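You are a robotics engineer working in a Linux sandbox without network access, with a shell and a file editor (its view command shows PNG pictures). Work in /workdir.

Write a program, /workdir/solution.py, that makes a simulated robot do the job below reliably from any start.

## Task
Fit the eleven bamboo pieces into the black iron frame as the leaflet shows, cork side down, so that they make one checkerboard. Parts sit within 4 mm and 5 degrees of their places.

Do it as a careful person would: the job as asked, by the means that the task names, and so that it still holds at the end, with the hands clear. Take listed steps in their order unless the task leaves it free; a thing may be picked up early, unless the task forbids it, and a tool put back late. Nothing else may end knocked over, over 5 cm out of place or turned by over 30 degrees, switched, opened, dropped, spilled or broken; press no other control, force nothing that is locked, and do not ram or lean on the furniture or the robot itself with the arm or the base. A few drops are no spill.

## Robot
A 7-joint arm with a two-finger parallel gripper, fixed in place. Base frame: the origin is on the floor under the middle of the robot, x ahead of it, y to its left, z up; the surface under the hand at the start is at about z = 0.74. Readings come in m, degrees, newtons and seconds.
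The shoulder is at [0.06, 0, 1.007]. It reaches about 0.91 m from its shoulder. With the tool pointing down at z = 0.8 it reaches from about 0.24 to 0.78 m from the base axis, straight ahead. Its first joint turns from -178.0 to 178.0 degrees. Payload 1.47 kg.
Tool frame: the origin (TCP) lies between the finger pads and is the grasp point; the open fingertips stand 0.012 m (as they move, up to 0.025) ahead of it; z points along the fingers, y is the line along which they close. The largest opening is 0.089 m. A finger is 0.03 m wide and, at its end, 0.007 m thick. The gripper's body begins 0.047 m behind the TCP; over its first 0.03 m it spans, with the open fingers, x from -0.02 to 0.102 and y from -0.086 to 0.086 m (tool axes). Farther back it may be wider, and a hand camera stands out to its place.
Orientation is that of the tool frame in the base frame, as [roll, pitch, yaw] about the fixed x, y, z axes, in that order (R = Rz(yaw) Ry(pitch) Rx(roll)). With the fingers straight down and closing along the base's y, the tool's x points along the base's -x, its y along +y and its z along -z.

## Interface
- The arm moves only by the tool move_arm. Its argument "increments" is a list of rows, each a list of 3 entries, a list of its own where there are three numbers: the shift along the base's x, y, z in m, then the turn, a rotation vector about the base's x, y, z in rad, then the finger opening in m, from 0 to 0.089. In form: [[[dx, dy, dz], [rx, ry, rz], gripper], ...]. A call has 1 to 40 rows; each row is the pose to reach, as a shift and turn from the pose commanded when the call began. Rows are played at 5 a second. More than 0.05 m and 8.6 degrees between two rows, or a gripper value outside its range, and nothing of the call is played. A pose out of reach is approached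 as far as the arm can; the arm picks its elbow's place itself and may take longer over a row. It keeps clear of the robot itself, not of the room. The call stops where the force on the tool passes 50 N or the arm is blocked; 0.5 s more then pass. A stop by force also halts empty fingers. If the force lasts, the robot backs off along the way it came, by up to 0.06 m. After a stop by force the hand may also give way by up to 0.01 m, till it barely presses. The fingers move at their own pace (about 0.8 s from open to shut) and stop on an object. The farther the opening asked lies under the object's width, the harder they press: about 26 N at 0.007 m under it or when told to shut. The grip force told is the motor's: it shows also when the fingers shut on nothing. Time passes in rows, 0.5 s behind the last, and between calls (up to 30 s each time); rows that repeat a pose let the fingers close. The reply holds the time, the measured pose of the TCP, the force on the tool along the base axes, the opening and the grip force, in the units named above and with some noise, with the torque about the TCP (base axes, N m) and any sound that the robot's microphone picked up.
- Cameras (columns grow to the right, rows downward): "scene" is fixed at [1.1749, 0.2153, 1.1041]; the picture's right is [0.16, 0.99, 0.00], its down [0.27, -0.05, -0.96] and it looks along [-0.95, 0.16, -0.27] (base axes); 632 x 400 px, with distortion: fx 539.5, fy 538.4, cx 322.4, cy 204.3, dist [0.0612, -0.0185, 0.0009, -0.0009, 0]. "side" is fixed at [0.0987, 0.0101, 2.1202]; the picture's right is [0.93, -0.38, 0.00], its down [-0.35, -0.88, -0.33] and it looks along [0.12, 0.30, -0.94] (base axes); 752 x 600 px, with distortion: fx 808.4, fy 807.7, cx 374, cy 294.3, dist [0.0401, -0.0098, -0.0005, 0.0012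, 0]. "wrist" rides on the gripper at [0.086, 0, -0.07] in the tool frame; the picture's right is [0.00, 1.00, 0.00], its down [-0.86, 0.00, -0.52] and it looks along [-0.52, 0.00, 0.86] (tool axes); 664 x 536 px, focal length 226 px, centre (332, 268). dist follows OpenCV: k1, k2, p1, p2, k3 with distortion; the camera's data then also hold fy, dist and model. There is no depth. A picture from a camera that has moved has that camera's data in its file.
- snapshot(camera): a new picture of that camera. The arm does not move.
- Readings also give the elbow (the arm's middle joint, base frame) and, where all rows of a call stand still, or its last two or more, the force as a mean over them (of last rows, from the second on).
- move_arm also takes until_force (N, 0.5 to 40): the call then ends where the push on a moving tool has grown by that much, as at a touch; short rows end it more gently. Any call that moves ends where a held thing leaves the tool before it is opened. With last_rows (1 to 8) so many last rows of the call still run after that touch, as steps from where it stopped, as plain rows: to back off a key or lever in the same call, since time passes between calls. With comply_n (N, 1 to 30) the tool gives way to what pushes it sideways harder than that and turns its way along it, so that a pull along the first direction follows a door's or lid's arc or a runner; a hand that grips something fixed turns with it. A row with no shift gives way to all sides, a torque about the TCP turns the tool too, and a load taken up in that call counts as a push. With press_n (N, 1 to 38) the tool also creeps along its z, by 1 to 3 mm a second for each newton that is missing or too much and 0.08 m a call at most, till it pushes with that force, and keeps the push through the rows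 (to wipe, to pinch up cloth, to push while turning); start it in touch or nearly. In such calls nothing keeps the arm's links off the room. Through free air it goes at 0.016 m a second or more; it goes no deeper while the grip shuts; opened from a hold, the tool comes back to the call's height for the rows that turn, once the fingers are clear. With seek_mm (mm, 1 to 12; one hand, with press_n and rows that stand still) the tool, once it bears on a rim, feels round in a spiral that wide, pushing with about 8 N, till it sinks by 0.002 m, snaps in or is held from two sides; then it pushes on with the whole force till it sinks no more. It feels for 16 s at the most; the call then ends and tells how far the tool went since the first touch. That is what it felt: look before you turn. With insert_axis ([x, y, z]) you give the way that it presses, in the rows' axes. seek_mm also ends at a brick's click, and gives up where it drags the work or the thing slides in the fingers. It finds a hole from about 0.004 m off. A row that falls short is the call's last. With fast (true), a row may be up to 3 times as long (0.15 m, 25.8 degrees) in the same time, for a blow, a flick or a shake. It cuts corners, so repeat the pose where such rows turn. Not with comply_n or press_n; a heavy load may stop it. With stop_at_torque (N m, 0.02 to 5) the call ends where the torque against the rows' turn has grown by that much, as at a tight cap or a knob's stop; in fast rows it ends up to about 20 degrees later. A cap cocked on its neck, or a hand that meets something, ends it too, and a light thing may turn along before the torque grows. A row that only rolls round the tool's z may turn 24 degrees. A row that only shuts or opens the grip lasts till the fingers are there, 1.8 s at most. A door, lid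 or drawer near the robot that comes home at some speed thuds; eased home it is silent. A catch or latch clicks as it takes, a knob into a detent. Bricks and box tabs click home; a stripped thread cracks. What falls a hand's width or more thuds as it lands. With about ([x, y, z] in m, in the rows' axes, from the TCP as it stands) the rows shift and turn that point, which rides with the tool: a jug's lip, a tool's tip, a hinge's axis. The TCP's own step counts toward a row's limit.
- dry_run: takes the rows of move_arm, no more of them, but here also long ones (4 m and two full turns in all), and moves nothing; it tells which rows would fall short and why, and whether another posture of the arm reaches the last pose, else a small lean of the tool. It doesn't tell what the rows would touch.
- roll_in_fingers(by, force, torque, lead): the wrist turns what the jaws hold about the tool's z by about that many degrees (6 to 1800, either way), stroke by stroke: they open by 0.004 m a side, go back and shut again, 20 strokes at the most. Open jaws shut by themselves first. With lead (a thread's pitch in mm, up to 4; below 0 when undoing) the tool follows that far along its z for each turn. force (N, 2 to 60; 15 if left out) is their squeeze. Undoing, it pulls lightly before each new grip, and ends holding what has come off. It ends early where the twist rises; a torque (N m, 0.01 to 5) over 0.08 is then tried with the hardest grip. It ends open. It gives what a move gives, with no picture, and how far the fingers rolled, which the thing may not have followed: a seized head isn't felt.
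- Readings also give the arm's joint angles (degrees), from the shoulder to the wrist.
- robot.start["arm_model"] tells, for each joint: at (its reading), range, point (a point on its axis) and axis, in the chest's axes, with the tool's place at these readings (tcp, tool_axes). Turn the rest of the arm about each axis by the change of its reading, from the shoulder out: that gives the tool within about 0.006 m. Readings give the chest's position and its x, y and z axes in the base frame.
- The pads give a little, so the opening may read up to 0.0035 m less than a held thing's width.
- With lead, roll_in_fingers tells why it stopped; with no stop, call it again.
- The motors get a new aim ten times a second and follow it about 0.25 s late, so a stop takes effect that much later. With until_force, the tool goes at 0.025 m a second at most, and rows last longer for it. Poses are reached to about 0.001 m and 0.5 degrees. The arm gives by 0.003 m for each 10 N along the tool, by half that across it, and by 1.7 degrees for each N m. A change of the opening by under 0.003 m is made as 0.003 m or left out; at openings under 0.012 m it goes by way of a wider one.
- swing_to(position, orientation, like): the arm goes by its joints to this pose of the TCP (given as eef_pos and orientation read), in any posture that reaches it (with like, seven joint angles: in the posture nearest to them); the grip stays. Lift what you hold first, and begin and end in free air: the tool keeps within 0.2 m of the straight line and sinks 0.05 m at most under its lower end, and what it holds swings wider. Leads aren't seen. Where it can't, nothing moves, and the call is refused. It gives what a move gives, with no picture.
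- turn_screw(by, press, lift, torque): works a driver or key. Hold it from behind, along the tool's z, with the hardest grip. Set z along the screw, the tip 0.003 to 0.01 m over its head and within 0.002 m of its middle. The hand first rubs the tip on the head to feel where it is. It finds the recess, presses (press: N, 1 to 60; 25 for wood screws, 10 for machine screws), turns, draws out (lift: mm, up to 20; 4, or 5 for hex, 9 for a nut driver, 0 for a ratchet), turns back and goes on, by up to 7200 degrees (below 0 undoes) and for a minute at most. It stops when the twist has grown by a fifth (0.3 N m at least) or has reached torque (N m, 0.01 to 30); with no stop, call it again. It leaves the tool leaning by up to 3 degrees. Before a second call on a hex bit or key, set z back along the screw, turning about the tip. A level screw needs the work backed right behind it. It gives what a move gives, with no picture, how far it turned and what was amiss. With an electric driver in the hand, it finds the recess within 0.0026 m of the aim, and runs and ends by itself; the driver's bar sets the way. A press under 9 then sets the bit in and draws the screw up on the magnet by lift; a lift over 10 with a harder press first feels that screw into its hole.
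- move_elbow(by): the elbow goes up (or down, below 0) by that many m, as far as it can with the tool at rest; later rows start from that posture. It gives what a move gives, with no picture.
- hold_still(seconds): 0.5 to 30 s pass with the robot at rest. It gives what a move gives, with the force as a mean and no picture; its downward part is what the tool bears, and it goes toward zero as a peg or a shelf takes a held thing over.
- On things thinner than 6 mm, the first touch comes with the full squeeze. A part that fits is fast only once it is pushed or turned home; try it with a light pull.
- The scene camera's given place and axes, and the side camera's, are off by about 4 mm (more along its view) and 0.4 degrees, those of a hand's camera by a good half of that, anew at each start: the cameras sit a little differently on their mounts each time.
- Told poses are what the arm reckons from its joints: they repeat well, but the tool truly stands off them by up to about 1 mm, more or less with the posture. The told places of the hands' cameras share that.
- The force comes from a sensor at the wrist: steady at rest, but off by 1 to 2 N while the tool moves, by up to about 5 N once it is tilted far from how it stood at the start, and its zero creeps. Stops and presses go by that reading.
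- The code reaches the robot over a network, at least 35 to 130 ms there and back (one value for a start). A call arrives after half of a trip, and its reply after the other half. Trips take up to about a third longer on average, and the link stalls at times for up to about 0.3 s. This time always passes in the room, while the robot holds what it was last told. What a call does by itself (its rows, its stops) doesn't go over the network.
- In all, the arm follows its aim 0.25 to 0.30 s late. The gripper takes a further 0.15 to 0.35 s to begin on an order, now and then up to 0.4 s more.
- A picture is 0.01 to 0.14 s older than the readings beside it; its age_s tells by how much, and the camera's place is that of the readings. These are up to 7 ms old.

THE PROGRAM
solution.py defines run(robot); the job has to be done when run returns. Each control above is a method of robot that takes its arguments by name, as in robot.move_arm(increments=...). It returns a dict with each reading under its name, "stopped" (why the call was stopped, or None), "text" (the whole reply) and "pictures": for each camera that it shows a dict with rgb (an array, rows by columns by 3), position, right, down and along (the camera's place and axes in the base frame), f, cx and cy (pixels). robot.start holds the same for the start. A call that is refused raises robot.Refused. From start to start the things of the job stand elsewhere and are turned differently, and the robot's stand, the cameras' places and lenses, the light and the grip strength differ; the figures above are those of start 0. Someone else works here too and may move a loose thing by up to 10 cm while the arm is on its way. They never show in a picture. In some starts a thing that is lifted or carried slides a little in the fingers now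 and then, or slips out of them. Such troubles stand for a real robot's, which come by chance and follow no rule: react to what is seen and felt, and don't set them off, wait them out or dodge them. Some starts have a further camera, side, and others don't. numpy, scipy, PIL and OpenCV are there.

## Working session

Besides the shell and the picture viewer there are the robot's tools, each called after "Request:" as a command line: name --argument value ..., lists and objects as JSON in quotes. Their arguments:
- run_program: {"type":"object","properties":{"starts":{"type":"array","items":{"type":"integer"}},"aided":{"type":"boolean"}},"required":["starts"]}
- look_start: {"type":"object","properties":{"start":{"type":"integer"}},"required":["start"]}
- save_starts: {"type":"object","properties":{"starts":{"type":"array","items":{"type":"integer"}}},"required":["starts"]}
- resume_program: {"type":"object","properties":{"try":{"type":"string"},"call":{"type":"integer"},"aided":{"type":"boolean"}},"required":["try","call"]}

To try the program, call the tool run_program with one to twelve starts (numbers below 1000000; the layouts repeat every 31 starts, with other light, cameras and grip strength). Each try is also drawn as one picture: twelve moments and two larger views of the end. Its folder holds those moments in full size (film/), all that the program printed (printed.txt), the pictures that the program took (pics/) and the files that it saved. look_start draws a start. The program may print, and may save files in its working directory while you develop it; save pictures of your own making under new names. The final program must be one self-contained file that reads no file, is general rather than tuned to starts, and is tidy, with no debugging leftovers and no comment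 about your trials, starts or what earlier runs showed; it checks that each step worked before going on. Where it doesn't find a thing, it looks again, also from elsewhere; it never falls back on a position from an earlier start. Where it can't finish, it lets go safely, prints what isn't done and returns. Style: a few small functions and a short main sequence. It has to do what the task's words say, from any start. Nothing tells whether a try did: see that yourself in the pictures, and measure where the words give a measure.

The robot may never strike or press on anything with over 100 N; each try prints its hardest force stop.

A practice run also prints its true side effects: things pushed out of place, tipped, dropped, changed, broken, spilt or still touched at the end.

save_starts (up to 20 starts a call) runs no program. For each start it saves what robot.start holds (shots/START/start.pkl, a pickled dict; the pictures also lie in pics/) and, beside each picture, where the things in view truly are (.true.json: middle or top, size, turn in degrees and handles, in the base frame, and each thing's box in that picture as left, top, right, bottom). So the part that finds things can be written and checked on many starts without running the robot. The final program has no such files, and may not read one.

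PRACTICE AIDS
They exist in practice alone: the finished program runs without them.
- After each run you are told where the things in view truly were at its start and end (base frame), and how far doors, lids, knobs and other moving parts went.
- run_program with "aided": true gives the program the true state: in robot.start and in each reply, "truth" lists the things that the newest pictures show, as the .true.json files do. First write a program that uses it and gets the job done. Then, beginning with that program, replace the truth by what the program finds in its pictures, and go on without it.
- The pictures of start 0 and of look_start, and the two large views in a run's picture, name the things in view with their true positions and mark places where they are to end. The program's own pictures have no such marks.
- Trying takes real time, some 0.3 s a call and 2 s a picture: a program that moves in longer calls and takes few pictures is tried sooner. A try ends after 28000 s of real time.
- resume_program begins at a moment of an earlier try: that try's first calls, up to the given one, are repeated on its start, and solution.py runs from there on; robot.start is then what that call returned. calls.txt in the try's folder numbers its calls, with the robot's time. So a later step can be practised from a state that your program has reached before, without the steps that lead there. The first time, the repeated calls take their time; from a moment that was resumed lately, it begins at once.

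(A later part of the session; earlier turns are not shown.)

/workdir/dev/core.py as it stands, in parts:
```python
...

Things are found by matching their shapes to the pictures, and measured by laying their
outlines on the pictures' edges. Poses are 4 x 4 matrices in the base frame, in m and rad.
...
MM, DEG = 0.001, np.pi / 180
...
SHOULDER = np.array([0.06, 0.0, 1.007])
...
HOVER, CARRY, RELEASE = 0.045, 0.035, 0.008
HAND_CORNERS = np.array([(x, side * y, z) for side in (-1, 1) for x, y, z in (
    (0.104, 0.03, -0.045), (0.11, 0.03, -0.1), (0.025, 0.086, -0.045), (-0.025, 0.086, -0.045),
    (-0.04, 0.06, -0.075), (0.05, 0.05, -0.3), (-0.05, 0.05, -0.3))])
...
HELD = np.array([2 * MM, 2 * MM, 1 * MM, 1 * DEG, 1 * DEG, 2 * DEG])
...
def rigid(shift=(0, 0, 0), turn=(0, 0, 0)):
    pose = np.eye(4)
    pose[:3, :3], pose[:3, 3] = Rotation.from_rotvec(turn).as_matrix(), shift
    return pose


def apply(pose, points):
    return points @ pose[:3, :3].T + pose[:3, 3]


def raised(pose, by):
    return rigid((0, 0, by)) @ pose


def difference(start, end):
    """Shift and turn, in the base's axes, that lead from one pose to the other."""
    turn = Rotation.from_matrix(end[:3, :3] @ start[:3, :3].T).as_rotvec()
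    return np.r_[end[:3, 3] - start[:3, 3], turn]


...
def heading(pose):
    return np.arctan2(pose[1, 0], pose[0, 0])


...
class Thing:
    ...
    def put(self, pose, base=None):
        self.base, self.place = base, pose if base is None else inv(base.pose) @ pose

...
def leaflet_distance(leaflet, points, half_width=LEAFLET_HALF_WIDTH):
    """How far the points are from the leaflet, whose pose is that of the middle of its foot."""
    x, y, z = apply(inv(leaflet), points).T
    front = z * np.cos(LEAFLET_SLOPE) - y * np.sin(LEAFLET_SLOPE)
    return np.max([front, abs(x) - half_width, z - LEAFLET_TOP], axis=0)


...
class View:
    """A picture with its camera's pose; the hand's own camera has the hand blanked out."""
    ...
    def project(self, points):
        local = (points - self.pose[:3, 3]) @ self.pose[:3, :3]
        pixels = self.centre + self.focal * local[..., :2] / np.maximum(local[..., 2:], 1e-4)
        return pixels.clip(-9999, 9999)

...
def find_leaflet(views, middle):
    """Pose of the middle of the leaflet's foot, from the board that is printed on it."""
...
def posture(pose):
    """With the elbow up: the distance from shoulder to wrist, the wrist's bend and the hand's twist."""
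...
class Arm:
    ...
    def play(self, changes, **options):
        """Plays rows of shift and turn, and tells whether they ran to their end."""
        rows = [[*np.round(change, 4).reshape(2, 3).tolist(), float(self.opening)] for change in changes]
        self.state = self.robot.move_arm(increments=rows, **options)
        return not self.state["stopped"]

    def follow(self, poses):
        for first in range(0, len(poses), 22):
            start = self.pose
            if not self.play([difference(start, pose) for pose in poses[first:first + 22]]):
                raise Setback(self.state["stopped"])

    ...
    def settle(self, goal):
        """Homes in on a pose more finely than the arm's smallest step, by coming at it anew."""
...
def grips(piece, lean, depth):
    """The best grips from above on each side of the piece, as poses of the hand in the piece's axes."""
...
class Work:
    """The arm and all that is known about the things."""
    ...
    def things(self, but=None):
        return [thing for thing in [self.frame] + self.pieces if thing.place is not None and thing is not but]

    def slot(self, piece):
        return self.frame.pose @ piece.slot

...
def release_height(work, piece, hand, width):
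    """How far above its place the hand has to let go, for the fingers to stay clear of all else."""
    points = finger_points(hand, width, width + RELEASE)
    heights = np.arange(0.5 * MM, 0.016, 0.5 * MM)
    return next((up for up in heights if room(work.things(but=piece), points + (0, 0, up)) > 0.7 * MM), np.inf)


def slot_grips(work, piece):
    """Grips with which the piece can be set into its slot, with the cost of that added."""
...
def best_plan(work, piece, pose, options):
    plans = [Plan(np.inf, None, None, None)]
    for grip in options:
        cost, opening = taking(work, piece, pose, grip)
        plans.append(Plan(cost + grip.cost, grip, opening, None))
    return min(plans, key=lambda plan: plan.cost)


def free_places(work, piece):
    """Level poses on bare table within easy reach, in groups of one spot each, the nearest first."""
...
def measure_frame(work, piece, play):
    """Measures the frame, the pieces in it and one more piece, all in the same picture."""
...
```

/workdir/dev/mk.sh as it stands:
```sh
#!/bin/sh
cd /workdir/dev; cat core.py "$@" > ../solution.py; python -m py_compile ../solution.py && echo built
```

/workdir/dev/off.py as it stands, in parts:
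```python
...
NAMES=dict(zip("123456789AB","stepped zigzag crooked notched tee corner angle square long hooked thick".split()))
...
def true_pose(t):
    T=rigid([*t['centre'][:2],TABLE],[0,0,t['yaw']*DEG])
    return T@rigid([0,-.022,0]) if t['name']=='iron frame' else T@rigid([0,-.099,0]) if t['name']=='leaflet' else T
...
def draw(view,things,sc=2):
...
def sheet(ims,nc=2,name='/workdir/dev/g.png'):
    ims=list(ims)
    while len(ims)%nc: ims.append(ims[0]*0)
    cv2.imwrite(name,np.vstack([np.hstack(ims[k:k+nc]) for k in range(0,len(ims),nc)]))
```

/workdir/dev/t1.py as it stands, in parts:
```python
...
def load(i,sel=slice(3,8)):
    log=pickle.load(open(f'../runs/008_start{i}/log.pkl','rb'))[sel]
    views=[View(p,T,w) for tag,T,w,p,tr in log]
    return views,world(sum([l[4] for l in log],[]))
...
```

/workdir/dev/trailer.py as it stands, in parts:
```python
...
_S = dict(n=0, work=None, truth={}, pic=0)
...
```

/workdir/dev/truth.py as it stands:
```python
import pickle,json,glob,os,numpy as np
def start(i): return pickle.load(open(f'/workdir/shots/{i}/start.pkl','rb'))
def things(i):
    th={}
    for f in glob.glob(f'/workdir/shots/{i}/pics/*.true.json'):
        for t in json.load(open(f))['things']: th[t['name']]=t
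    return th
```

View /workdir/runs/009_start0/film.png

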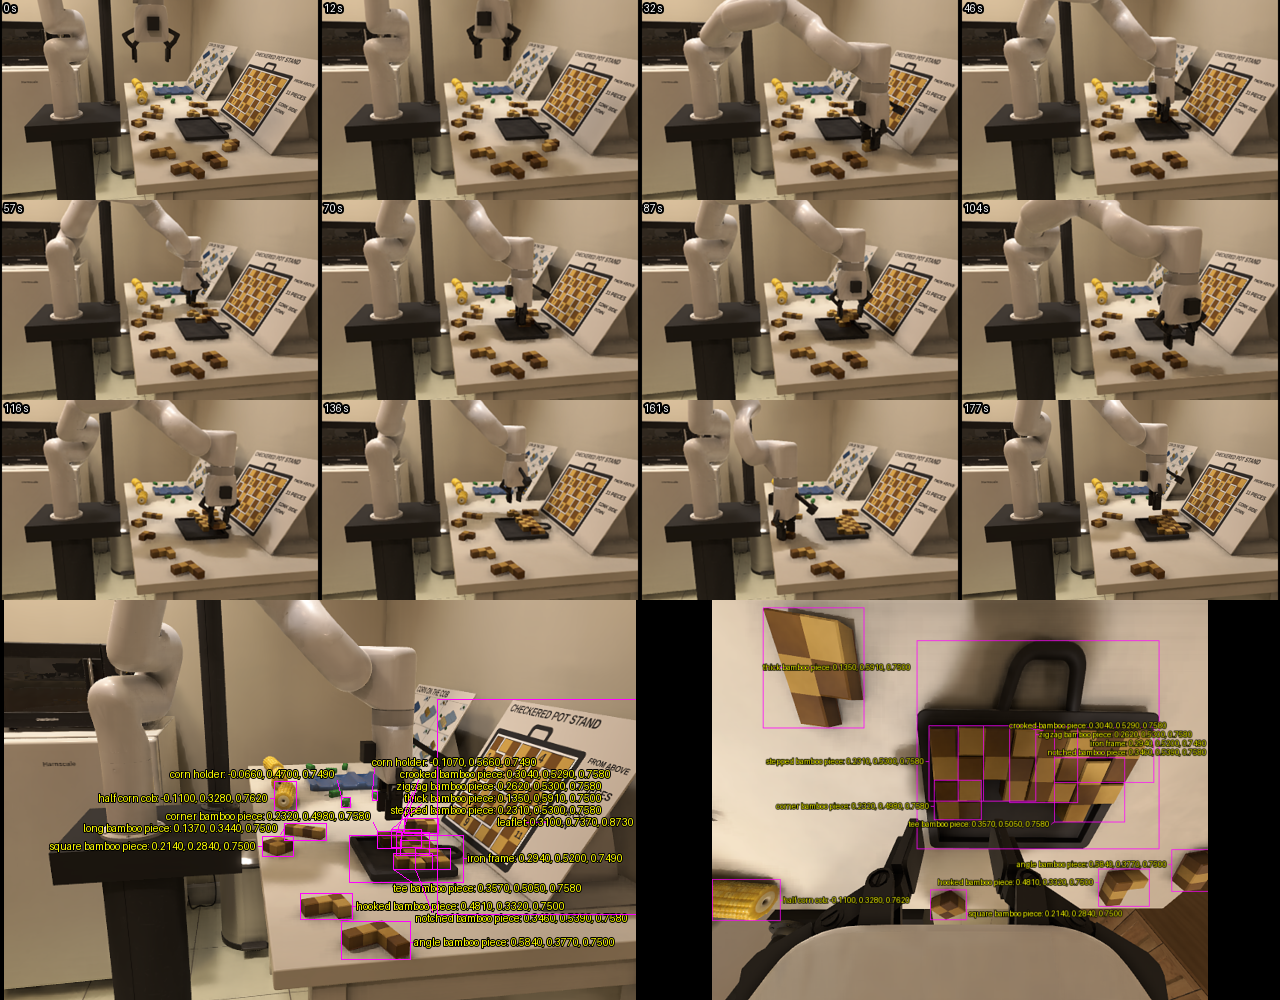

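```bash
cd /workdir/runs; cut -c1-190 009_start0/log.txt | sed -n 111,260p | grep -E "plan|until_force': 6|refine (frame|piece [456])" ; tail -22 009_start1/log.txt | cut -c1-190; grep -E "survey|piece 2" 009_start1/log.txt | cut -c1-190
```

```text
    refine frame 0.97 moved [0.08 -0.22 0.46 | -0.03 -0.05 -0.05]  vs truth [ 0.2 -0.5  0.5] yaw 0.4 tilt 0
== plan piece 4 cost 0.5 width 42 grip [15. -0. 34.]: r0.68 az44 turn148 lean-0 -> r0.62 az61 turn119 lean-0 SLOT (1.4s)
    refine piece 4 0.92 moved [-0.15 -0.77 0.02 | -0.00 0.00 -0.13]  vs truth [0.5 0.5 0. ] yaw -0.2 tilt 0
    refine frame 0.96 moved [-0.07 0.09 0.26 | -0.02 -0.02 -0.01]  vs truth [ 0.1 -0.4  0.2] yaw 0.4 tilt 0
    refine piece 4 0.92 moved [0.13 -0.39 0.05 | 0.05 0.02 0.32]  vs truth [-0.2  0.2  0.2] yaw -0.2 tilt 0
  #74 move n24 {'until_force': 6} t127 pos [0.3618, 0.5391, 0.783] ori [-179.7, -0.2, 179.1] g41.2/25 F[0.5, -0.3, -0.2] J[45, 43, 20, 89, -18, 52, -108] 
    refine frame 0.94 moved [0.02 0.33 0.23 | -0.02 -0.01 -0.01]  vs truth [ 0.1 -0.1  0.2] yaw 0.4 tilt 0
    refine piece 4 0.79 moved [-0.21 0.52 -0.36 | 0.27 -0.21 -0.10] slot [-0.24 0.19 -0.59 | 0.29 -0.20 -0.09] vs truth [ 0.6  0.5 -0.4] yaw -0.7 tilt 0
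== plan piece 5 cost 0.5 width 20 grip [-11. -28.  35.]: r0.52 az84 turn-78 lean0 -> r0.56 az59 turn30 lean-0 SLOT (1.4s)
    refine piece 5 0.77 moved [-0.56 -0.62 -0.06 | -0.00 -0.00 0.68]  vs truth [ 0.6 -0.7 -0.1] yaw 0.6 tilt 0
    refine frame 0.80 moved [0.26 -0.80 -0.01 | -0.03 0.03 0.09]  vs truth [ 0.4 -0.9 -0. ] yaw 0.4 tilt 0
    refine piece 4 0.71 moved [0.50 -0.84 -0.06 | -0.03 0.03 0.26] slot [0.06 0.06 -0.60 | 0.29 -0.20 0.08] vs truth [ 1.1 -0.4 -0.7] yaw -0.5 tilt 0
    refine piece 5 0.84 moved [0.39 -0.18 -0.18 | 0.08 0.15 0.40]  vs truth [ 0.6 -1.  -0.3] yaw 0.4 tilt 0
  #88 move n14 {'until_force': 6} t152 pos [0.3459, 0.4788, 0.7942] ori [179.9, -0.1, 89.3] g20.4/21 F[0.3, -0.5, -0.3] J[55, 30, 5, 107, -4, 43, -28] 
    refine frame 0.89 moved [-0.29 -0.69 -0.17 | 0.02 0.04 -0.10]  vs truth [ 0.1 -1.6 -0.2] yaw 0.3 tilt 0
    refine piece 4 0.58 moved [-0.04 -0.13 -0.19 | 0.02 0.04 0.13] slot [0.23 0.72 -0.60 | 0.29 -0.20 0.32] vs truth [ 1.  -0.5 -0.8] yaw -0.3 tilt 0
    refine piece 5 0.69 moved [0.72 -2.40 -0.50 | 0.10 0.44 0.27] slot [1.01 -1.59 -0.29 | 0.08 0.40 0.37] vs truth [ 1.  -0.4 -0.5] yaw -1.3 tilt 0
== plan piece 6 cost -0.1 width 42 grip [-0. -4. 34.]: r0.41 az46 turn10 lean0 -> r0.52 az71 turn18 lean0 SLOT (0.9s)
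    refine piece 6 0.92 moved [-0.12 -0.19 0.01 | 0.00 -0.00 0.59]  vs truth [ 0.9 -0.5  0. ] yaw -0.5 tilt 0
    refine frame 0.67 moved [0.42 -0.05 -0.08 | 0.00 -0.02 0.09]  vs truth [ 0.5 -1.6 -0.1] yaw 0.4 tilt 0
    refine piece 4 0.82 moved [0.61 -0.19 -0.07 | 0.00 -0.02 -0.03] slot [0.48 0.50 -0.60 | 0.29 -0.20 0.19] vs truth [ 1.6 -0.7 -0.7] yaw -0.4 tilt 0
    refine piece 5 0.94 moved [0.08 -0.14 -0.07 | 0.00 -0.02 0.59] slot [0.68 -1.78 -0.29 | 0.08 0.40 0.87] vs truth [ 1.1 -0.5 -0.4] yaw -0.7 tilt 0
    refine piece 6 0.89 moved [0.77 -0.47 0.05 | -0.16 0.18 -0.43]  vs truth [ 0.2 -0.5 -0.5] yaw -0.4 tilt 0
  #104 move n13 {'until_force': 6} t174 pos [0.23, 0.4931, 0.7932] ori [179.8, 0.0, 90.0] g41.2/21 F[0.2, -0.7, -0.1] J[63, 24, 8, 116, -6, 40, -15] 
    refine frame 0.72 moved [0.08 0.03 0.09 | 0.02 -0.01 0.09]  vs truth [ 0.5 -1.6  0.1] yaw 0.5 tilt 0
    refine piece 4 0.81 moved [0.06 -0.01 0.12 | 0.02 -0.01 0.01] slot [0.54 0.38 -0.60 | 0.29 -0.20 0.11] vs truth [ 1.7 -0.7 -0.5] yaw -0.4 tilt 0
    refine piece 5 0.93 moved [0.01 -0.14 0.11 | 0.02 -0.01 0.46] slot [0.63 -2.05 -0.29 | 0.08 0.40 1.24] vs truth [ 1.1 -0.7 -0.2] yaw -0.2 tilt 0
    refine piece 6 0.89 moved [1.26 0.17 -0.07 | 0.15 0.15 1.65] slot [1.18 0.26 -0.16 | 0.14 0.16 1.56] vs truth [ 0.6 -0.8 -0.1] yaw -0.9 tilt 0
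    plan = plan_move(work, piece)
  File "solution.py", line 697, in plan_move
    plan = best_plan(work, piece, piece.pose, final)
  File "solution.py", line 675, in best_plan
 > insert
  #18 move n12  t40 pos [0.5752, 0.0577, 0.8162] ori [-180.0, 0.1, -4.3] g41.1/25 F[0.0, 0.0, -0.1] J[19, 21, -13, 116, 7, 43, 6] 
 > measure_frame
  #19 snapshot
    refine frame 0.69 moved [-0.97 0.12 -0.23 | 0.00 -0.01 -0.03]  vs truth [-0.1 -0.4 -0.2] yaw -0.2 tilt 0
    refine piece 1 0.93 moved [0.05 -0.06 -0.12 | 0.06 -0.33 0.03]  vs truth [0.2 0.4 0.1] yaw -0.2 tilt 1
  #20 move n3  t41 pos [0.5722, 0.057, 0.8059] ori [-179.8, 0.7, -4.1] g41.1/24 F[-0.1, 0.0, -0.4] J[18, 22, -13, 117, 8, 42, 5] 
  #21 move n3  t42 pos [0.5736, 0.0566, 0.8057] ori [-179.8, 0.7, -3.9] g41.1/24 F[-0.1, 0.0, -0.3] J[18, 23, -13, 116, 8, 42, 5] 
  #22 move n3  t43 pos [0.5731, 0.0572, 0.8067] ori [-179.8, 0.7, -4.3] g41.1/25 F[0.1, 0.1, -0.2] J[18, 22, -13, 116, 8, 42, 5] 
  #23 move n25 {'until_force': 6} t49 pos [0.5737, 0.057, 0.782] ori [-179.9, 0.6, -4.3] g41.1/24 F[-0.2, -0.1, 0.9] J[18, 25, -12, 117, 8, 39, 5] 
  #24 move n3  t51 pos [0.5729, 0.0574, 0.7822] ori [-179.9, 0.6, -4.3] g49.5/0 F[0.0, 0.0, 0.1] J[18, 25, -12, 117, 8, 39, 5] 
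  #25 move n2  t52 pos [0.5729, 0.0571, 0.817] ori [-179.9, 0.6, -4.3] g49.5/0 F[0.1, 0.1, -0.1] J[18, 21, -13, 116, 7, 44, 6] 
 > measure_frame
  #26 snapshot
    refine frame 0.78 moved [-0.24 0.05 -0.06 | -0.02 -0.01 -0.02]  vs truth [-0.3 -0.3 -0.1] yaw -0.3 tilt 0
    refine piece 1 0.92 moved [-0.57 0.50 -0.21 | -0.09 0.06 -0.19] slot [-0.43 -0.38 -0.13 | -0.07 -0.08 -0.17] vs truth [ 0.5  0.3 -0.2] yaw -0.4 tilt 0
== plan piece 2 cost 0.9 width 20 grip [ 21. -28.  35.]: r0.63 az27 turn-107 lean-0 -> r0.48 az1 turn-5 lean0 SLOT (0.6s)
  #27 move n12  t56 pos [0.6241, 0.2885, 0.82] ori [179.7, 0.1, -80.5] g36.9/0 F[-0.3, 0.1, -0.2] J[42, 43, -20, 83, 16, 58, 98] 
 > measure_piece
  #28 snapshot
! measure_piece setback: piece 2 is not where it was
  #29 move n6  t58 pos [0.6243, 0.2883, 0.92] ori [179.8, 0.1, -80.5] g36.9/0 F[-0.1, -0.1, -0.2] J[42, 37, -21, 76, 13, 70, 100] 
    refine piece 2 0.96 moved [0.93 1.20 0.00 | 0.00 -0.00 -0.27]  vs truth [ 1.3 -0.4  0. ] yaw -0.3 tilt 0
survey mount [-0.53 0.17 -3.63 | -0.01 0.01 0.04] leaflet [ 6.86e-01 -1.10e-02 -9.00e+01] missing []
== plan piece 2 cost 0.9 width 20 grip [ 21. -28.  35.]: r0.63 az27 turn-107 lean-0 -> r0.48 az1 turn-5 lean0 SLOT (0.6s)
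! measure_piece setback: piece 2 is not where it was
```

```bash
cd /workdir/dev
cat > resume.py <<'E'

def _restore(robot, run, call):
    looks = _pickle.load(open("/workdir/runs/%s/looks.pkl" % run, "rb"))
    st = looks[max(k for k in looks if k <= call)]
    class R:
        def __getattr__(s, n): return getattr(robot, n)
    r = R(); r.start = dict(robot.start)
    if "eef_pos" not in r.start:
        r.start.update(eef_pos=st["arm"][:3, 3].tolist(), orientation=Rotation.from_matrix(st["arm"][:3, :3]).as_euler("xyz", degrees=True).tolist(), grip_width=st["width"])
    w = Work(r); w.arm.mount_error = st["mount"]; w.leaflet = st["leaflet"]
    for t in [w.frame] + w.pieces:
        pose, base = st["things"][t.name]
        if pose is not None: t.put(pose, dict(arm=w.arm, frame=w.frame).get(base))
        if base == "arm": w.arm.opening = st["width"] - 0.009
    w.table_points = [t.pose[:2, 3] for t in w.things()]
    _S["surveyed"] = True
    return w
E
cat > x1.py <<'E'

def _run(robot):
    w = _restore(robot, "009_start0", 35); arm = w.arm; p = w.pieces[1]; q = w.pieces[0]
    for ov in (2.6, 1.8, 1.2, 0.7):
        measure_frame(w, p, HELD)
        target = q.pose @ inv(q.slot) @ p.slot @ rigid((-(0.5 + ov) * MM, -0.3 * MM, 0))
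        hand = target @ inv(p.place)
        arm.settle(raised(hand, 22 * MM))
        for k in range(9):
            arm.play([[0, 0, -MM, 0, 0, 0]] * 3)
            f = arm.state["wrist_force"]
            print(ov, np.round(difference(target, p.pose)[:3] / MM, 1), f, np.round(arm.state["wrist_torque"], 2))
            if f[2] > 12: break
        arm.follow([raised(hand, 25 * MM), raised(hand, CARRY)])
    measure_frame(w, p, HELD)
E
./mk.sh trailer.py resume.py x1.py; sed -n 33,37p ../runs/009_start0/calls.txt | cut -c1-150
```

```text
built
33 58.1 s move_arm
34 60.7 s move_arm
35 60.8 s snapshot
36 62.2 s move_arm
37 63.4 s move_arm
```

Request:
resume_program --try "009_start0" --call 35

```text
start 0: the program ran to its end; ended at 123 s after 57 calls; force stops 0; side effects: inlay zigzag is still touched; picture: runs/010_start0/film.png
truly, at the start (base frame, m): iron frame middle [0.294, 0.52, 0.749], turned -1.0 degrees; long bamboo piece middle [0.137, 0.344, 0.75], turned -122.0 degrees; square bamboo piece middle [0.214, 0.284, 0.75], turned 126.0 degrees; corner bamboo piece middle [0.346, 0.301, 0.75], turned -33.0 degrees; hooked bamboo piece middle [0.481, 0.332, 0.75], turned -168.0 degrees; stepped bamboo piece middle [0.455, 0.547, 0.75], turned 9.0 degrees; tee bamboo piece middle [0.139, 0.512, 0.75], turned -83.0 degrees; notched bamboo piece middle [0.535, 0.466, 0.75], turned 12.0 degrees; thick bamboo piece middle [0.135, 0.591, 0.75], turned 173.0 degrees; zigzag bamboo piece middle [0.006, 0.577, 0.75], turned -66.0 degrees; angle bamboo piece middle [0.584, 0.377, 0.75], turned -162.0 degrees; crooked bamboo piece middle [0.047, 0.376, 0.75], turned 73.0 degrees
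truly, at the end (base frame, m): iron frame middle [0.294, 0.52, 0.749], turned -1.0 degrees; long bamboo piece middle [0.137, 0.344, 0.75], turned -122.0 degrees; square bamboo piece middle [0.214, 0.284, 0.75], turned 126.0 degrees; corner bamboo piece middle [0.346, 0.301, 0.75], turned -33.0 degrees; hooked bamboo piece middle [0.481, 0.332, 0.75], turned -168.0 degrees; stepped bamboo piece middle [0.23, 0.529, 0.758], turned -3.0 degrees; tee bamboo piece middle [0.139, 0.512, 0.75], turned -83.0 degrees; notched bamboo piece middle [0.535, 0.466, 0.75], turned 12.0 degrees; thick bamboo piece middle [0.135, 0.591, 0.75], turned 173.0 degrees; zigzag bamboo piece middle [0.258, 0.529, 0.791], turned -3.0 degrees; angle bamboo piece middle [0.584, 0.377, 0.75], turned -162.0 degrees; crooked bamboo piece middle [0.047, 0.376, 0.75], turned 73.0 degrees; leaflet middle [0.31, 0.737, 0.873], turned 0.0 degrees; corn holder middle [-0.066, 0.47, 0.749], turned 160.0 degrees; corn holder middle [-0.107, 0.566, 0.749], turned -165.0 degrees; half corn cob middle [-0.11, 0.328, 0.762], turned -10.0 degrees
2.6 [-0.1 -0.2 21. ] [0.3, -0.2, 0.1] [0.03 0.03 0.  ]
2.6 [ 0.1 -0.  19.8] [0.2, -0.2, 0.6] [ 0.06  0.01 -0.01]
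2.6 [-0.  -0.  19.8] [0.2, -0.8, 2.8] [0.08 0.06 0.  ]
2.6 [ 0.1  0.1 19.5] [0.0, -1.1, 4.2] [0.06 0.09 0.03]
2.6 [-0.1  0.4 19.3] [0.1, -1.1, 4.7] [0.04 0.12 0.03]
2.6 [ 0.5  0.5 18.7] [0.2, -1.5, 5.3] [0.07 0.15 0.04]
2.6 [ 0.4  0.8 18.4] [0.9, -1.5, 5.9] [0.04 0.14 0.04]
2.6 [ 0.4  0.9 17.9] [1.3, -1.1, 6.3] [0.09 0.2  0.02]
2.6 [ 0.5  0.7 17.1] [0.9, -1.7, 6.8] [0.11 0.18 0.04]
1.8 [ 0.1 -0.  20.8] [0.1, -0.4, -0.2] [ 0.06 -0.01  0.  ]
1.8 [ 0.1  0.1 19.6] [0.1, -0.3, -0.3] [0.03 0.01 0.  ]
1.8 [ 0.1 -0.  18.8] [-0.1, -0.1, 0.1] [ 0.01 -0.02 -0.01]
1.8 [ 0.2 -0.1 17.9] [0.0, -0.3, 0.1] [0.05 0.01 0.  ]
1.8 [-0.  -0.2 17.9] [0.1, -0.2, 0.0] [ 0.05  0.01 -0.01]
1.8 [ 0.  -0.  17.9] [-0.1, -0.5, 2.2] [0.05 0.03 0.01]
1.8 [ 0.1  0.2 17.8] [0.0, -1.2, 4.0] [0.06 0.13 0.03]
1.8 [ 0.2  0.2 17.8] [0.0, -1.2, 5.2] [0.14 0.17 0.03]
1.8 [ 0.4  0.4 17.7] [-0.3, -1.5, 6.5] [0.11 0.17 0.05]
1.2 [ 0.2  0.3 20.6] [0.5, -0.2, -0.4] [ 0.02  0.07 -0.01]
1.2 [ 0.3  0.1 19.2] [0.2, -0.1, -0.3] [0.   0.03 0.  ]
1.2 [ 0.3  0.1 19.3] [0.3, 0.0, -0.7] [-0.01  0.04  0.  ]
1.2 [ 0.4  0.  18.5] [0.3, -0.3, -0.2] [0.02 0.05 0.  ]
1.2 [ 0.4  0.6 17.9] [0.8, -0.1, 0.3] [ 0.05  0.03 -0.02]
1.2 [ 0.8  0.7 17.5] [1.3, -0.4, 1.6] [ 0.06  0.06 -0.02]
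1.2 [ 1.3  0.7 17. ] [2.4, -0.9, 3.4] [ 0.05  0.11 -0.02]
1.2 [ 1.5  0.7 16.7] [2.7, -0.1, 4.4] [ 0.08  0.15 -0.04]
1.2 [ 1.9  0.4 16.5] [2.4, -0.3, 4.4] [ 0.11  0.11 -0.04]
0.7 [ 0.3 -0.2 21. ] [0.1, -0.1, -0.2] [0.   0.01 0.01]
0.7 [ 0.3 -0.4 19.8] [0.1, -0.1, -0.1] [ 0.01 -0.01  0.01]
0.7 [ 0.3 -0.4 19.9] [0.1, 0.1, -0.1] [-0.03  0.    0.01]
0.7 [-0.  -0.3 18.8] [0.1, -0.2, -0.3] [0.03 0.01 0.02]
0.7 [ 0.3 -0.3 17.8] [0.1, -0.4, -0.2] [0.07 0.   0.  ]
0.7 [ 0.7  0.  17.4] [1.1, -0.1, 1.0] [ 0.11  0.03 -0.02]
0.7 [ 0.8  0.4 17. ] [1.8, -1.1, 3.1] [ 0.09  0.03 -0.01]
0.7 [ 1.   0.7 16.8] [2.1, -1.3, 3.5] [ 0.11  0.08 -0.01]
0.7 [ 1.3  0.5 16.2] [2.4, -0.5, 4.0] [ 0.16  0.09 -0.04]
calls 57 seated 1 cpu 1
```

```bash
cd /workdir/runs; ls; grep -E "refine" 010_start0/log.txt | cut -c1-190
```

```text
004_start0
005_start0
006_start0
007_start0
008_start1
008_start11
008_start12
008_start13
008_start15
008_start17
008_start20
008_start22
008_start24
008_start29
008_start5
008_start9
009_start0
009_start1
010_start0
    refine frame 0.91 moved [-0.35 -0.33 -0.06 | -0.00 0.00 -0.00]  
    refine piece 1 0.82 moved [-0.18 -0.26 -0.06 | -0.00 0.00 -0.04] slot [-0.05 0.06 0.03 | -0.05 -0.04 0.14] 
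    refine piece 2 0.78 moved [0.15 -0.28 -0.12 | -0.22 0.08 0.88]  
    refine frame 0.92 moved [0.17 0.05 0.06 | 0.01 -0.01 0.04]  
    refine piece 1 0.60 moved [-0.28 0.05 0.06 | 0.01 -0.01 -0.15] slot [-0.47 0.09 0.03 | -0.05 -0.04 -0.05] 
    refine piece 2 0.78 moved [0.44 -0.84 0.67 | 0.23 0.34 1.23]  
    refine frame 0.92 moved [-0.12 -0.00 0.04 | -0.00 -0.02 -0.03]  
    refine piece 1 0.81 moved [-0.30 0.40 0.02 | -0.00 -0.02 -0.27] slot [-0.68 0.46 0.03 | -0.05 -0.04 -0.29] 
    refine piece 2 0.71 moved [0.05 0.39 0.17 | 0.02 0.10 -0.12]  
    refine frame 0.95 moved [0.12 -0.11 0.05 | 0.00 -0.01 -0.02]  
    refine piece 1 0.65 moved [-0.04 -0.01 0.05 | 0.00 -0.01 -0.27] slot [-0.84 0.54 0.03 | -0.05 -0.04 -0.54] 
    refine piece 2 0.82 moved [-0.15 0.12 0.19 | 0.09 0.05 -0.28]  
    refine frame 0.94 moved [0.08 0.20 -0.03 | 0.02 0.00 0.05]  
    refine piece 1 0.73 moved [-0.02 -0.05 -0.01 | 0.02 0.00 -0.08] slot [-0.91 0.35 0.03 | -0.05 -0.04 -0.67] 
    refine piece 2 0.68 moved [-0.03 0.57 0.22 | 0.02 0.34 -0.23]  
```

```bash
cd /workdir/dev
cat >> off.py <<'E'
import json,glob
def load(run,call,after=False):
    """Work and View as they were at a snapshot of a run"""
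    looks=pickle.load(open(f'/workdir/runs/{run}/looks.pkl','rb')); st=looks[call]
    n=sorted(looks).index(call); f=sorted(glob.glob(f'/workdir/runs/{run}/pics/*_wrist.png'))
    f=[x for x in f if not x.endswith('000_wrist.png')][n]
    pic=json.load(open(f[:-3]+'json')); pic['rgb']=cv2.imread(f)[:,:,::-1]
    s=dict(eef_pos=st['arm'][:3,3],orientation=Rotation.from_matrix(st['arm'][:3,:3]).as_euler('xyz',degrees=True),grip_width=st['width'])
    w=Work(types.SimpleNamespace(start=s)); w.arm.mount_error=st['mount']; w.leaflet=st['leaflet']; w.truth=st['truth']
    for t in [w.frame]+w.pieces:
        pose,base=st['things'][t.name]
        if pose is not None: t.put(pose,dict(arm=w.arm,frame=w.frame).get(base))
    w.table_points=[t.pose[:2,3] for t in w.things()]
    w.arm.look=lambda: View(pic,w.arm)
    return w,View(pic,w.arm)
def crop(view,things,at,half=90,sc=4):
    im=draw(view,things,sc); c=(view.project(at)*sc).astype(int); h=half*sc
    im=cv2.copyMakeBorder(im,h,h,h,h,0); return im[c[1]:c[1]+2*h,c[0]:c[0]+2*h]
E
ls ../runs/009_start0/pics | head; cat ../runs/009_start0/pics/*3_wrist.json | head -c 600
cat > t12.py <<'E'
from off import *
ims=[]
for call,k in ((35,1),(42,1)):
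    w,v=load('009_start0',call); p=w.pieces[k]; measure_frame(w,p,HELD)
    ims.append(crop(v,w.things(),p.pose[:3,3]+(0,0,.02),80,4))
sheet(ims)
E
python t12.py
```

```text
000_scene.json
000_scene.png
000_side.json
000_side.png
000_wrist.json
000_wrist.png
004_wrist.json
004_wrist.png
006_wrist.json
006_wrist.png
{"position": [0.2833, 0.5854, 0.8904], "right": [0.9996, -0.0241, 0.0082], "down": [-0.0249, -0.8589, 0.5114], "along": [-0.0052, -0.5114, -0.8593], "f": 226.5, "cx": 332.0, "cy": 268.0, "age_s": 0.032}{"position": [0.2224, 0.5292, 0.8833], "right": [0.015, 0.9999, 0.0013], "down": [0.8557, -0.0135, 0.5173], "along": [0.5173, -0.0067, -0.8557], "f": 226.5, "cx": 332.0, "cy": 268.0, "age_s": 0.032}{"position": [0.2217, 0.5286, 0.8845], "right": [0.0147, 0.9999, 0.007], "down": [0.8553, -0.0162, 0.5179], "along": [0.518, -0.0017, -0.8554], "f": 226.5, "cx": 332.0, "cy": 268.0, "age_s": 0.022}{"p
```

View /workdir/dev/g.png

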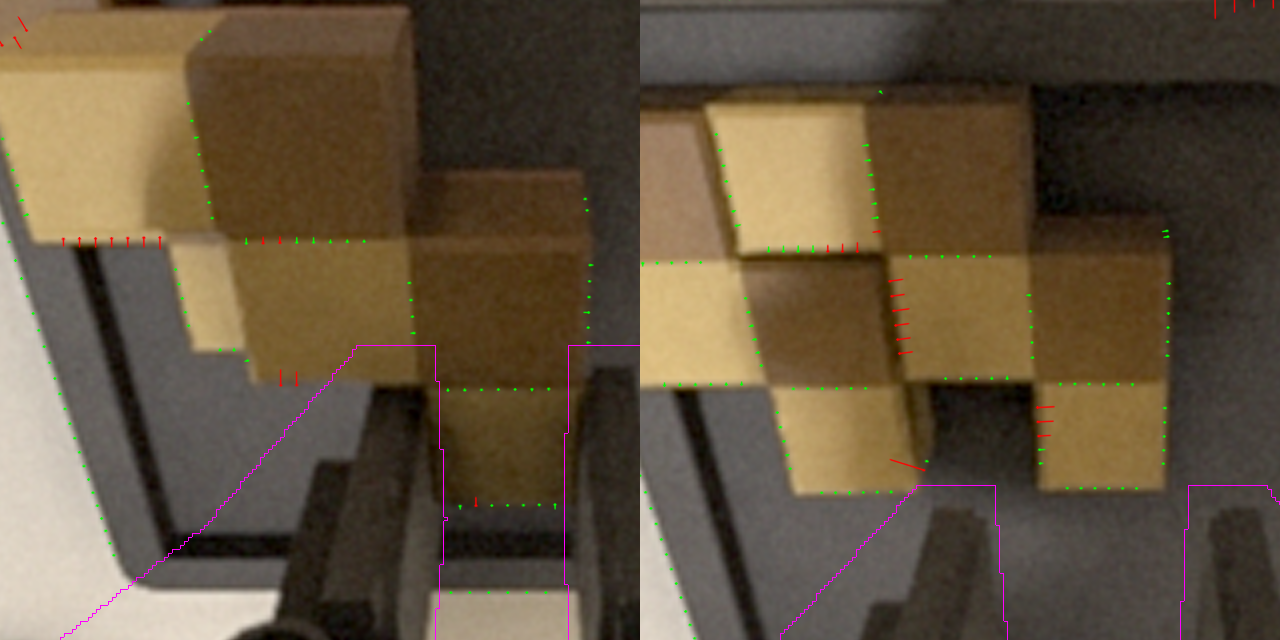

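```bash
cd /workdir/dev; cat > t12.py <<'E'
from off import *
w,v=load('009_start0',35); p=w.pieces[1]; measure_frame(w,p,HELD)
c=v.project(p.pose[:3,3]+(0,0,.02)).astype(int); sc=8
x0,y0=c[0]-95,c[1]-85
im=cv2.resize((255*(v.rgb[y0:y0+140,x0:x0+170,::-1]/255)**.6).astype('u1'),None,fx=sc*.8,fy=sc*.8,interpolation=cv2.INTER_CUBIC); sc*=.8
for b in p.blocks:
    for q in v.project(apply(p.pose,b)):
        q=(q-(x0,y0)+.5)*sc-.5; cv2.circle(im,tuple(np.round(q).astype(int)),2,(255,0,0),-1)
cv2.imwrite('g.png',im)
E
python t12.py
```

```text
(no output)
```

View /workdir/dev/g.png

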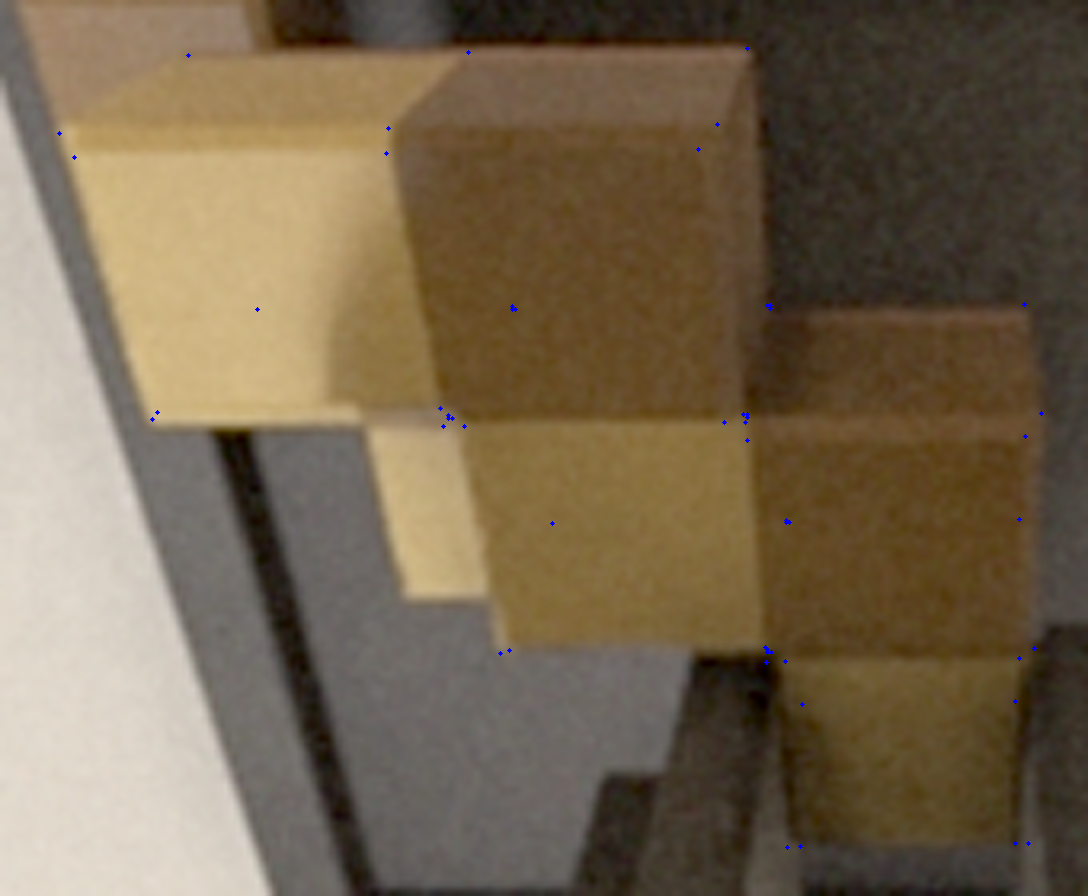

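```bash
cd /workdir/dev
cat > t13.py <<'E'
from off import *
import truth
for i,k in ((12,6),(15,10),(20,10)):
    s=truth.start(i); th=truth.things(i); w=Work(types.SimpleNamespace(start=s))
    w.frame.put(true_pose(th['iron frame']))
    for p,n in zip(w.pieces,NAMES): p.put(true_pose(th[NAMES[n]+' bamboo piece']))
    w.leaflet=find_leaflet([View(p) for n,p in s['pictures'].items() if n!='wrist'],w.frame.pose[:2,3])
    w.table_points=[t.pose[:2,3] for t in w.things()]
    for p in w.pieces[:k]: p.put(w.slot(p),w.frame)
    p=w.pieces[k]; f=slot_grips(w,p)
    pol=lambda T: np.round([norm(T[:2,3]-SHOULDER[:2]),np.arctan2(*(T[:2,3]-SHOULDER[:2])[::-1])/DEG,heading(T)/DEG],2)
    print(i,'frame',pol(w.frame.pose),'slot',pol(w.slot(p)),'piece',pol(p.pose),'leaflet rel',np.round(difference(w.frame.pose,w.leaflet)[5]/DEG),np.round(apply(inv(w.frame.pose),w.leaflet[:3,3]),3),'slot grips',len(f))
    first=[best_plan(w,p,p.pose,[g]) for lean in np.array([0,15,25,35,45,55,62])*DEG for g in grips(p,lean,.014)]
    print('   first',np.round(sorted(o.cost for o in first)[:5],1),'free',[len(x) for x in free_places(w,p)][:8])
    for lean in (0,16,24,32):
        for g in grips(p,lean*DEG,.007):
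            h=w.slot(p)@g.pose; st,b,tw=posture(h)
            if lean in (0,24): print('     lean',lean,'w%.0f'%(g.width/MM),np.round(g.pose[:2,3]/MM),'stretch %.3f bend %.0f twist %.0f'%(st,b/DEG,tw/DEG),'leaf %.3f'%leaflet_distance(w.leaflet,apply(h,HAND_CORNERS)).min(),'rel %.1f'%(release_height(w,p,h,g.width)/MM)) if not f else 0
E
python t13.py
```

```text
12 frame [ 0.6  55.02  1.  ] slot [ 0.57 58.7   1.  ] piece [   0.87   45.98 -158.  ] leaflet rel -1.0 [-0.016  0.138  0.   ] slot grips 158
   first [inf inf inf inf inf] free [18, 18, 18, 18, 18, 15, 15, 18]
15 frame [ 0.7  46.63 85.  ] slot [ 0.77 47.71 85.  ] piece [  0.57  58.21 116.  ] leaflet rel -85.0 [0.119 0.083 0.   ] slot grips 0
   first [0.7 0.7 1.2 1.2 1.3] free [18, 18, 18, 18, 18, 18, 18, 18]
     lean 0 w62 [5. 0.] stretch 0.696 bend 79 twist -37 leaf 0.004 rel 8.0
     lean 0 w62 [17.  0.] stretch 0.706 bend 79 twist -37 leaf -0.006 rel 8.0
     lean 0 w42 [-18. -10.] stretch 0.685 bend 79 twist -39 leaf 0.026 rel 8.0
     lean 0 w62 [29.  0.] stretch 0.715 bend 79 twist -36 leaf -0.016 rel 8.0
     lean 0 w42 [-0. -4.] stretch 0.695 bend 79 twist -128 leaf 0.026 rel 8.0
     lean 0 w41 [-0.  8.] stretch 0.688 bend 79 twist -127 leaf 0.025 rel 8.0
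     lean 0 w42 [ -0. -16.] stretch 0.703 bend 79 twist -128 leaf 0.027 rel 8.0
     lean 0 w41 [ -0. -28.] stretch 0.710 bend 79 twist -129 leaf 0.028 rel 8.0
     lean 0 w20 [10. 29.] stretch 0.684 bend 79 twist -125 leaf 0.015 rel 8.0
     lean 0 w62 [ 4. -0.] stretch 0.696 bend 79 twist 143 leaf 0.068 rel 8.0
     lean 0 w62 [16. -0.] stretch 0.706 bend 79 twist 143 leaf 0.058 rel 8.0
     lean 0 w42 [-18. -10.] stretch 0.685 bend 79 twist 141 leaf 0.090 rel 8.0
     lean 0 w62 [28. -0.] stretch 0.715 bend 79 twist 144 leaf 0.048 rel 8.0
     lean 0 w42 [ 0. -5.] stretch 0.695 bend 79 twist 52 leaf 0.026 rel 8.0
     lean 0 w41 [0. 7.] stretch 0.688 bend 79 twist 53 leaf 0.025 rel 8.0
     lean 0 w42 [  0. -17.] stretch 0.703 bend 79 twist 52 leaf 0.027 rel 8.0
     lean 0 w41 [  0. -29.] stretch 0.710 bend 79 twist 51 leaf 0.028 rel 8.0
     lean 0 w20 [11. 28.] stretch 0.684 bend 79 twist 55 leaf 0.015 rel 8.0
     lean 24 w62 [ 7. -0.] stretch 0.624 bend 45 twist -55 leaf 0.048 rel 9.0
     lean 24 w42 [-16. -10.] stretch 0.614 bend 43 twist -59 leaf 0.069 rel 9.0
     lean 24 w62 [19. -0.] stretch 0.633 bend 47 twist -53 leaf 0.037 rel 9.0
     lean 24 w42 [ 0. -4.] stretch 0.763 bend 96 twist -134 leaf 0.026 rel 9.0
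     lean 24 w42 [  0. -16.] stretch 0.771 bend 96 twist -135 leaf 0.027 rel 9.0
     lean 24 w20 [11. 20.] stretch 0.755 bend 96 twist -133 leaf 0.016 rel 9.0
     lean 24 w41 [0. 8.] stretch 0.755 bend 96 twist -134 leaf 0.025 rel 9.0
     lean 24 w41 [  0. -28.] stretch 0.779 bend 96 twist -135 leaf 0.028 rel 4.0
     lean 24 w62 [4. 0.] stretch 0.782 bend 100 twist 148 leaf 0.040 rel 9.0
     lean 24 w42 [-10. -10.] stretch 0.777 bend 100 twist 146 leaf 0.055 rel 9.0
     lean 24 w62 [16.  0.] stretch 0.793 bend 100 twist 148 leaf 0.030 rel 4.0
     lean 24 w42 [-0. -4.] stretch 0.639 bend 57 twist 70 leaf 0.020 rel 9.0
     lean 24 w42 [ -0. -16.] stretch 0.646 bend 60 twist 67 leaf 0.021 rel 9.0
     lean 24 w41 [-0.  8.] stretch 0.633 bend 55 twist 72 leaf 0.019 rel 9.0
     lean 24 w21 [10. 27.] stretch 0.633 bend 56 twist 74 leaf 0.009 rel 9.0
     lean 24 w41 [ -0. -28.] stretch 0.652 bend 65 twist 64 leaf 0.022 rel 9.0
20 frame [  0.64  -4.21 -95.  ] slot [  0.61 -10.07 -95.  ] piece [ 0.82 21.66 61.  ] leaflet rel 3.0 [-0.102  0.136  0.   ] slot grips 71
   first [inf inf inf inf inf] free [18, 18, 18, 18, 18, 18, 18, 18]
```

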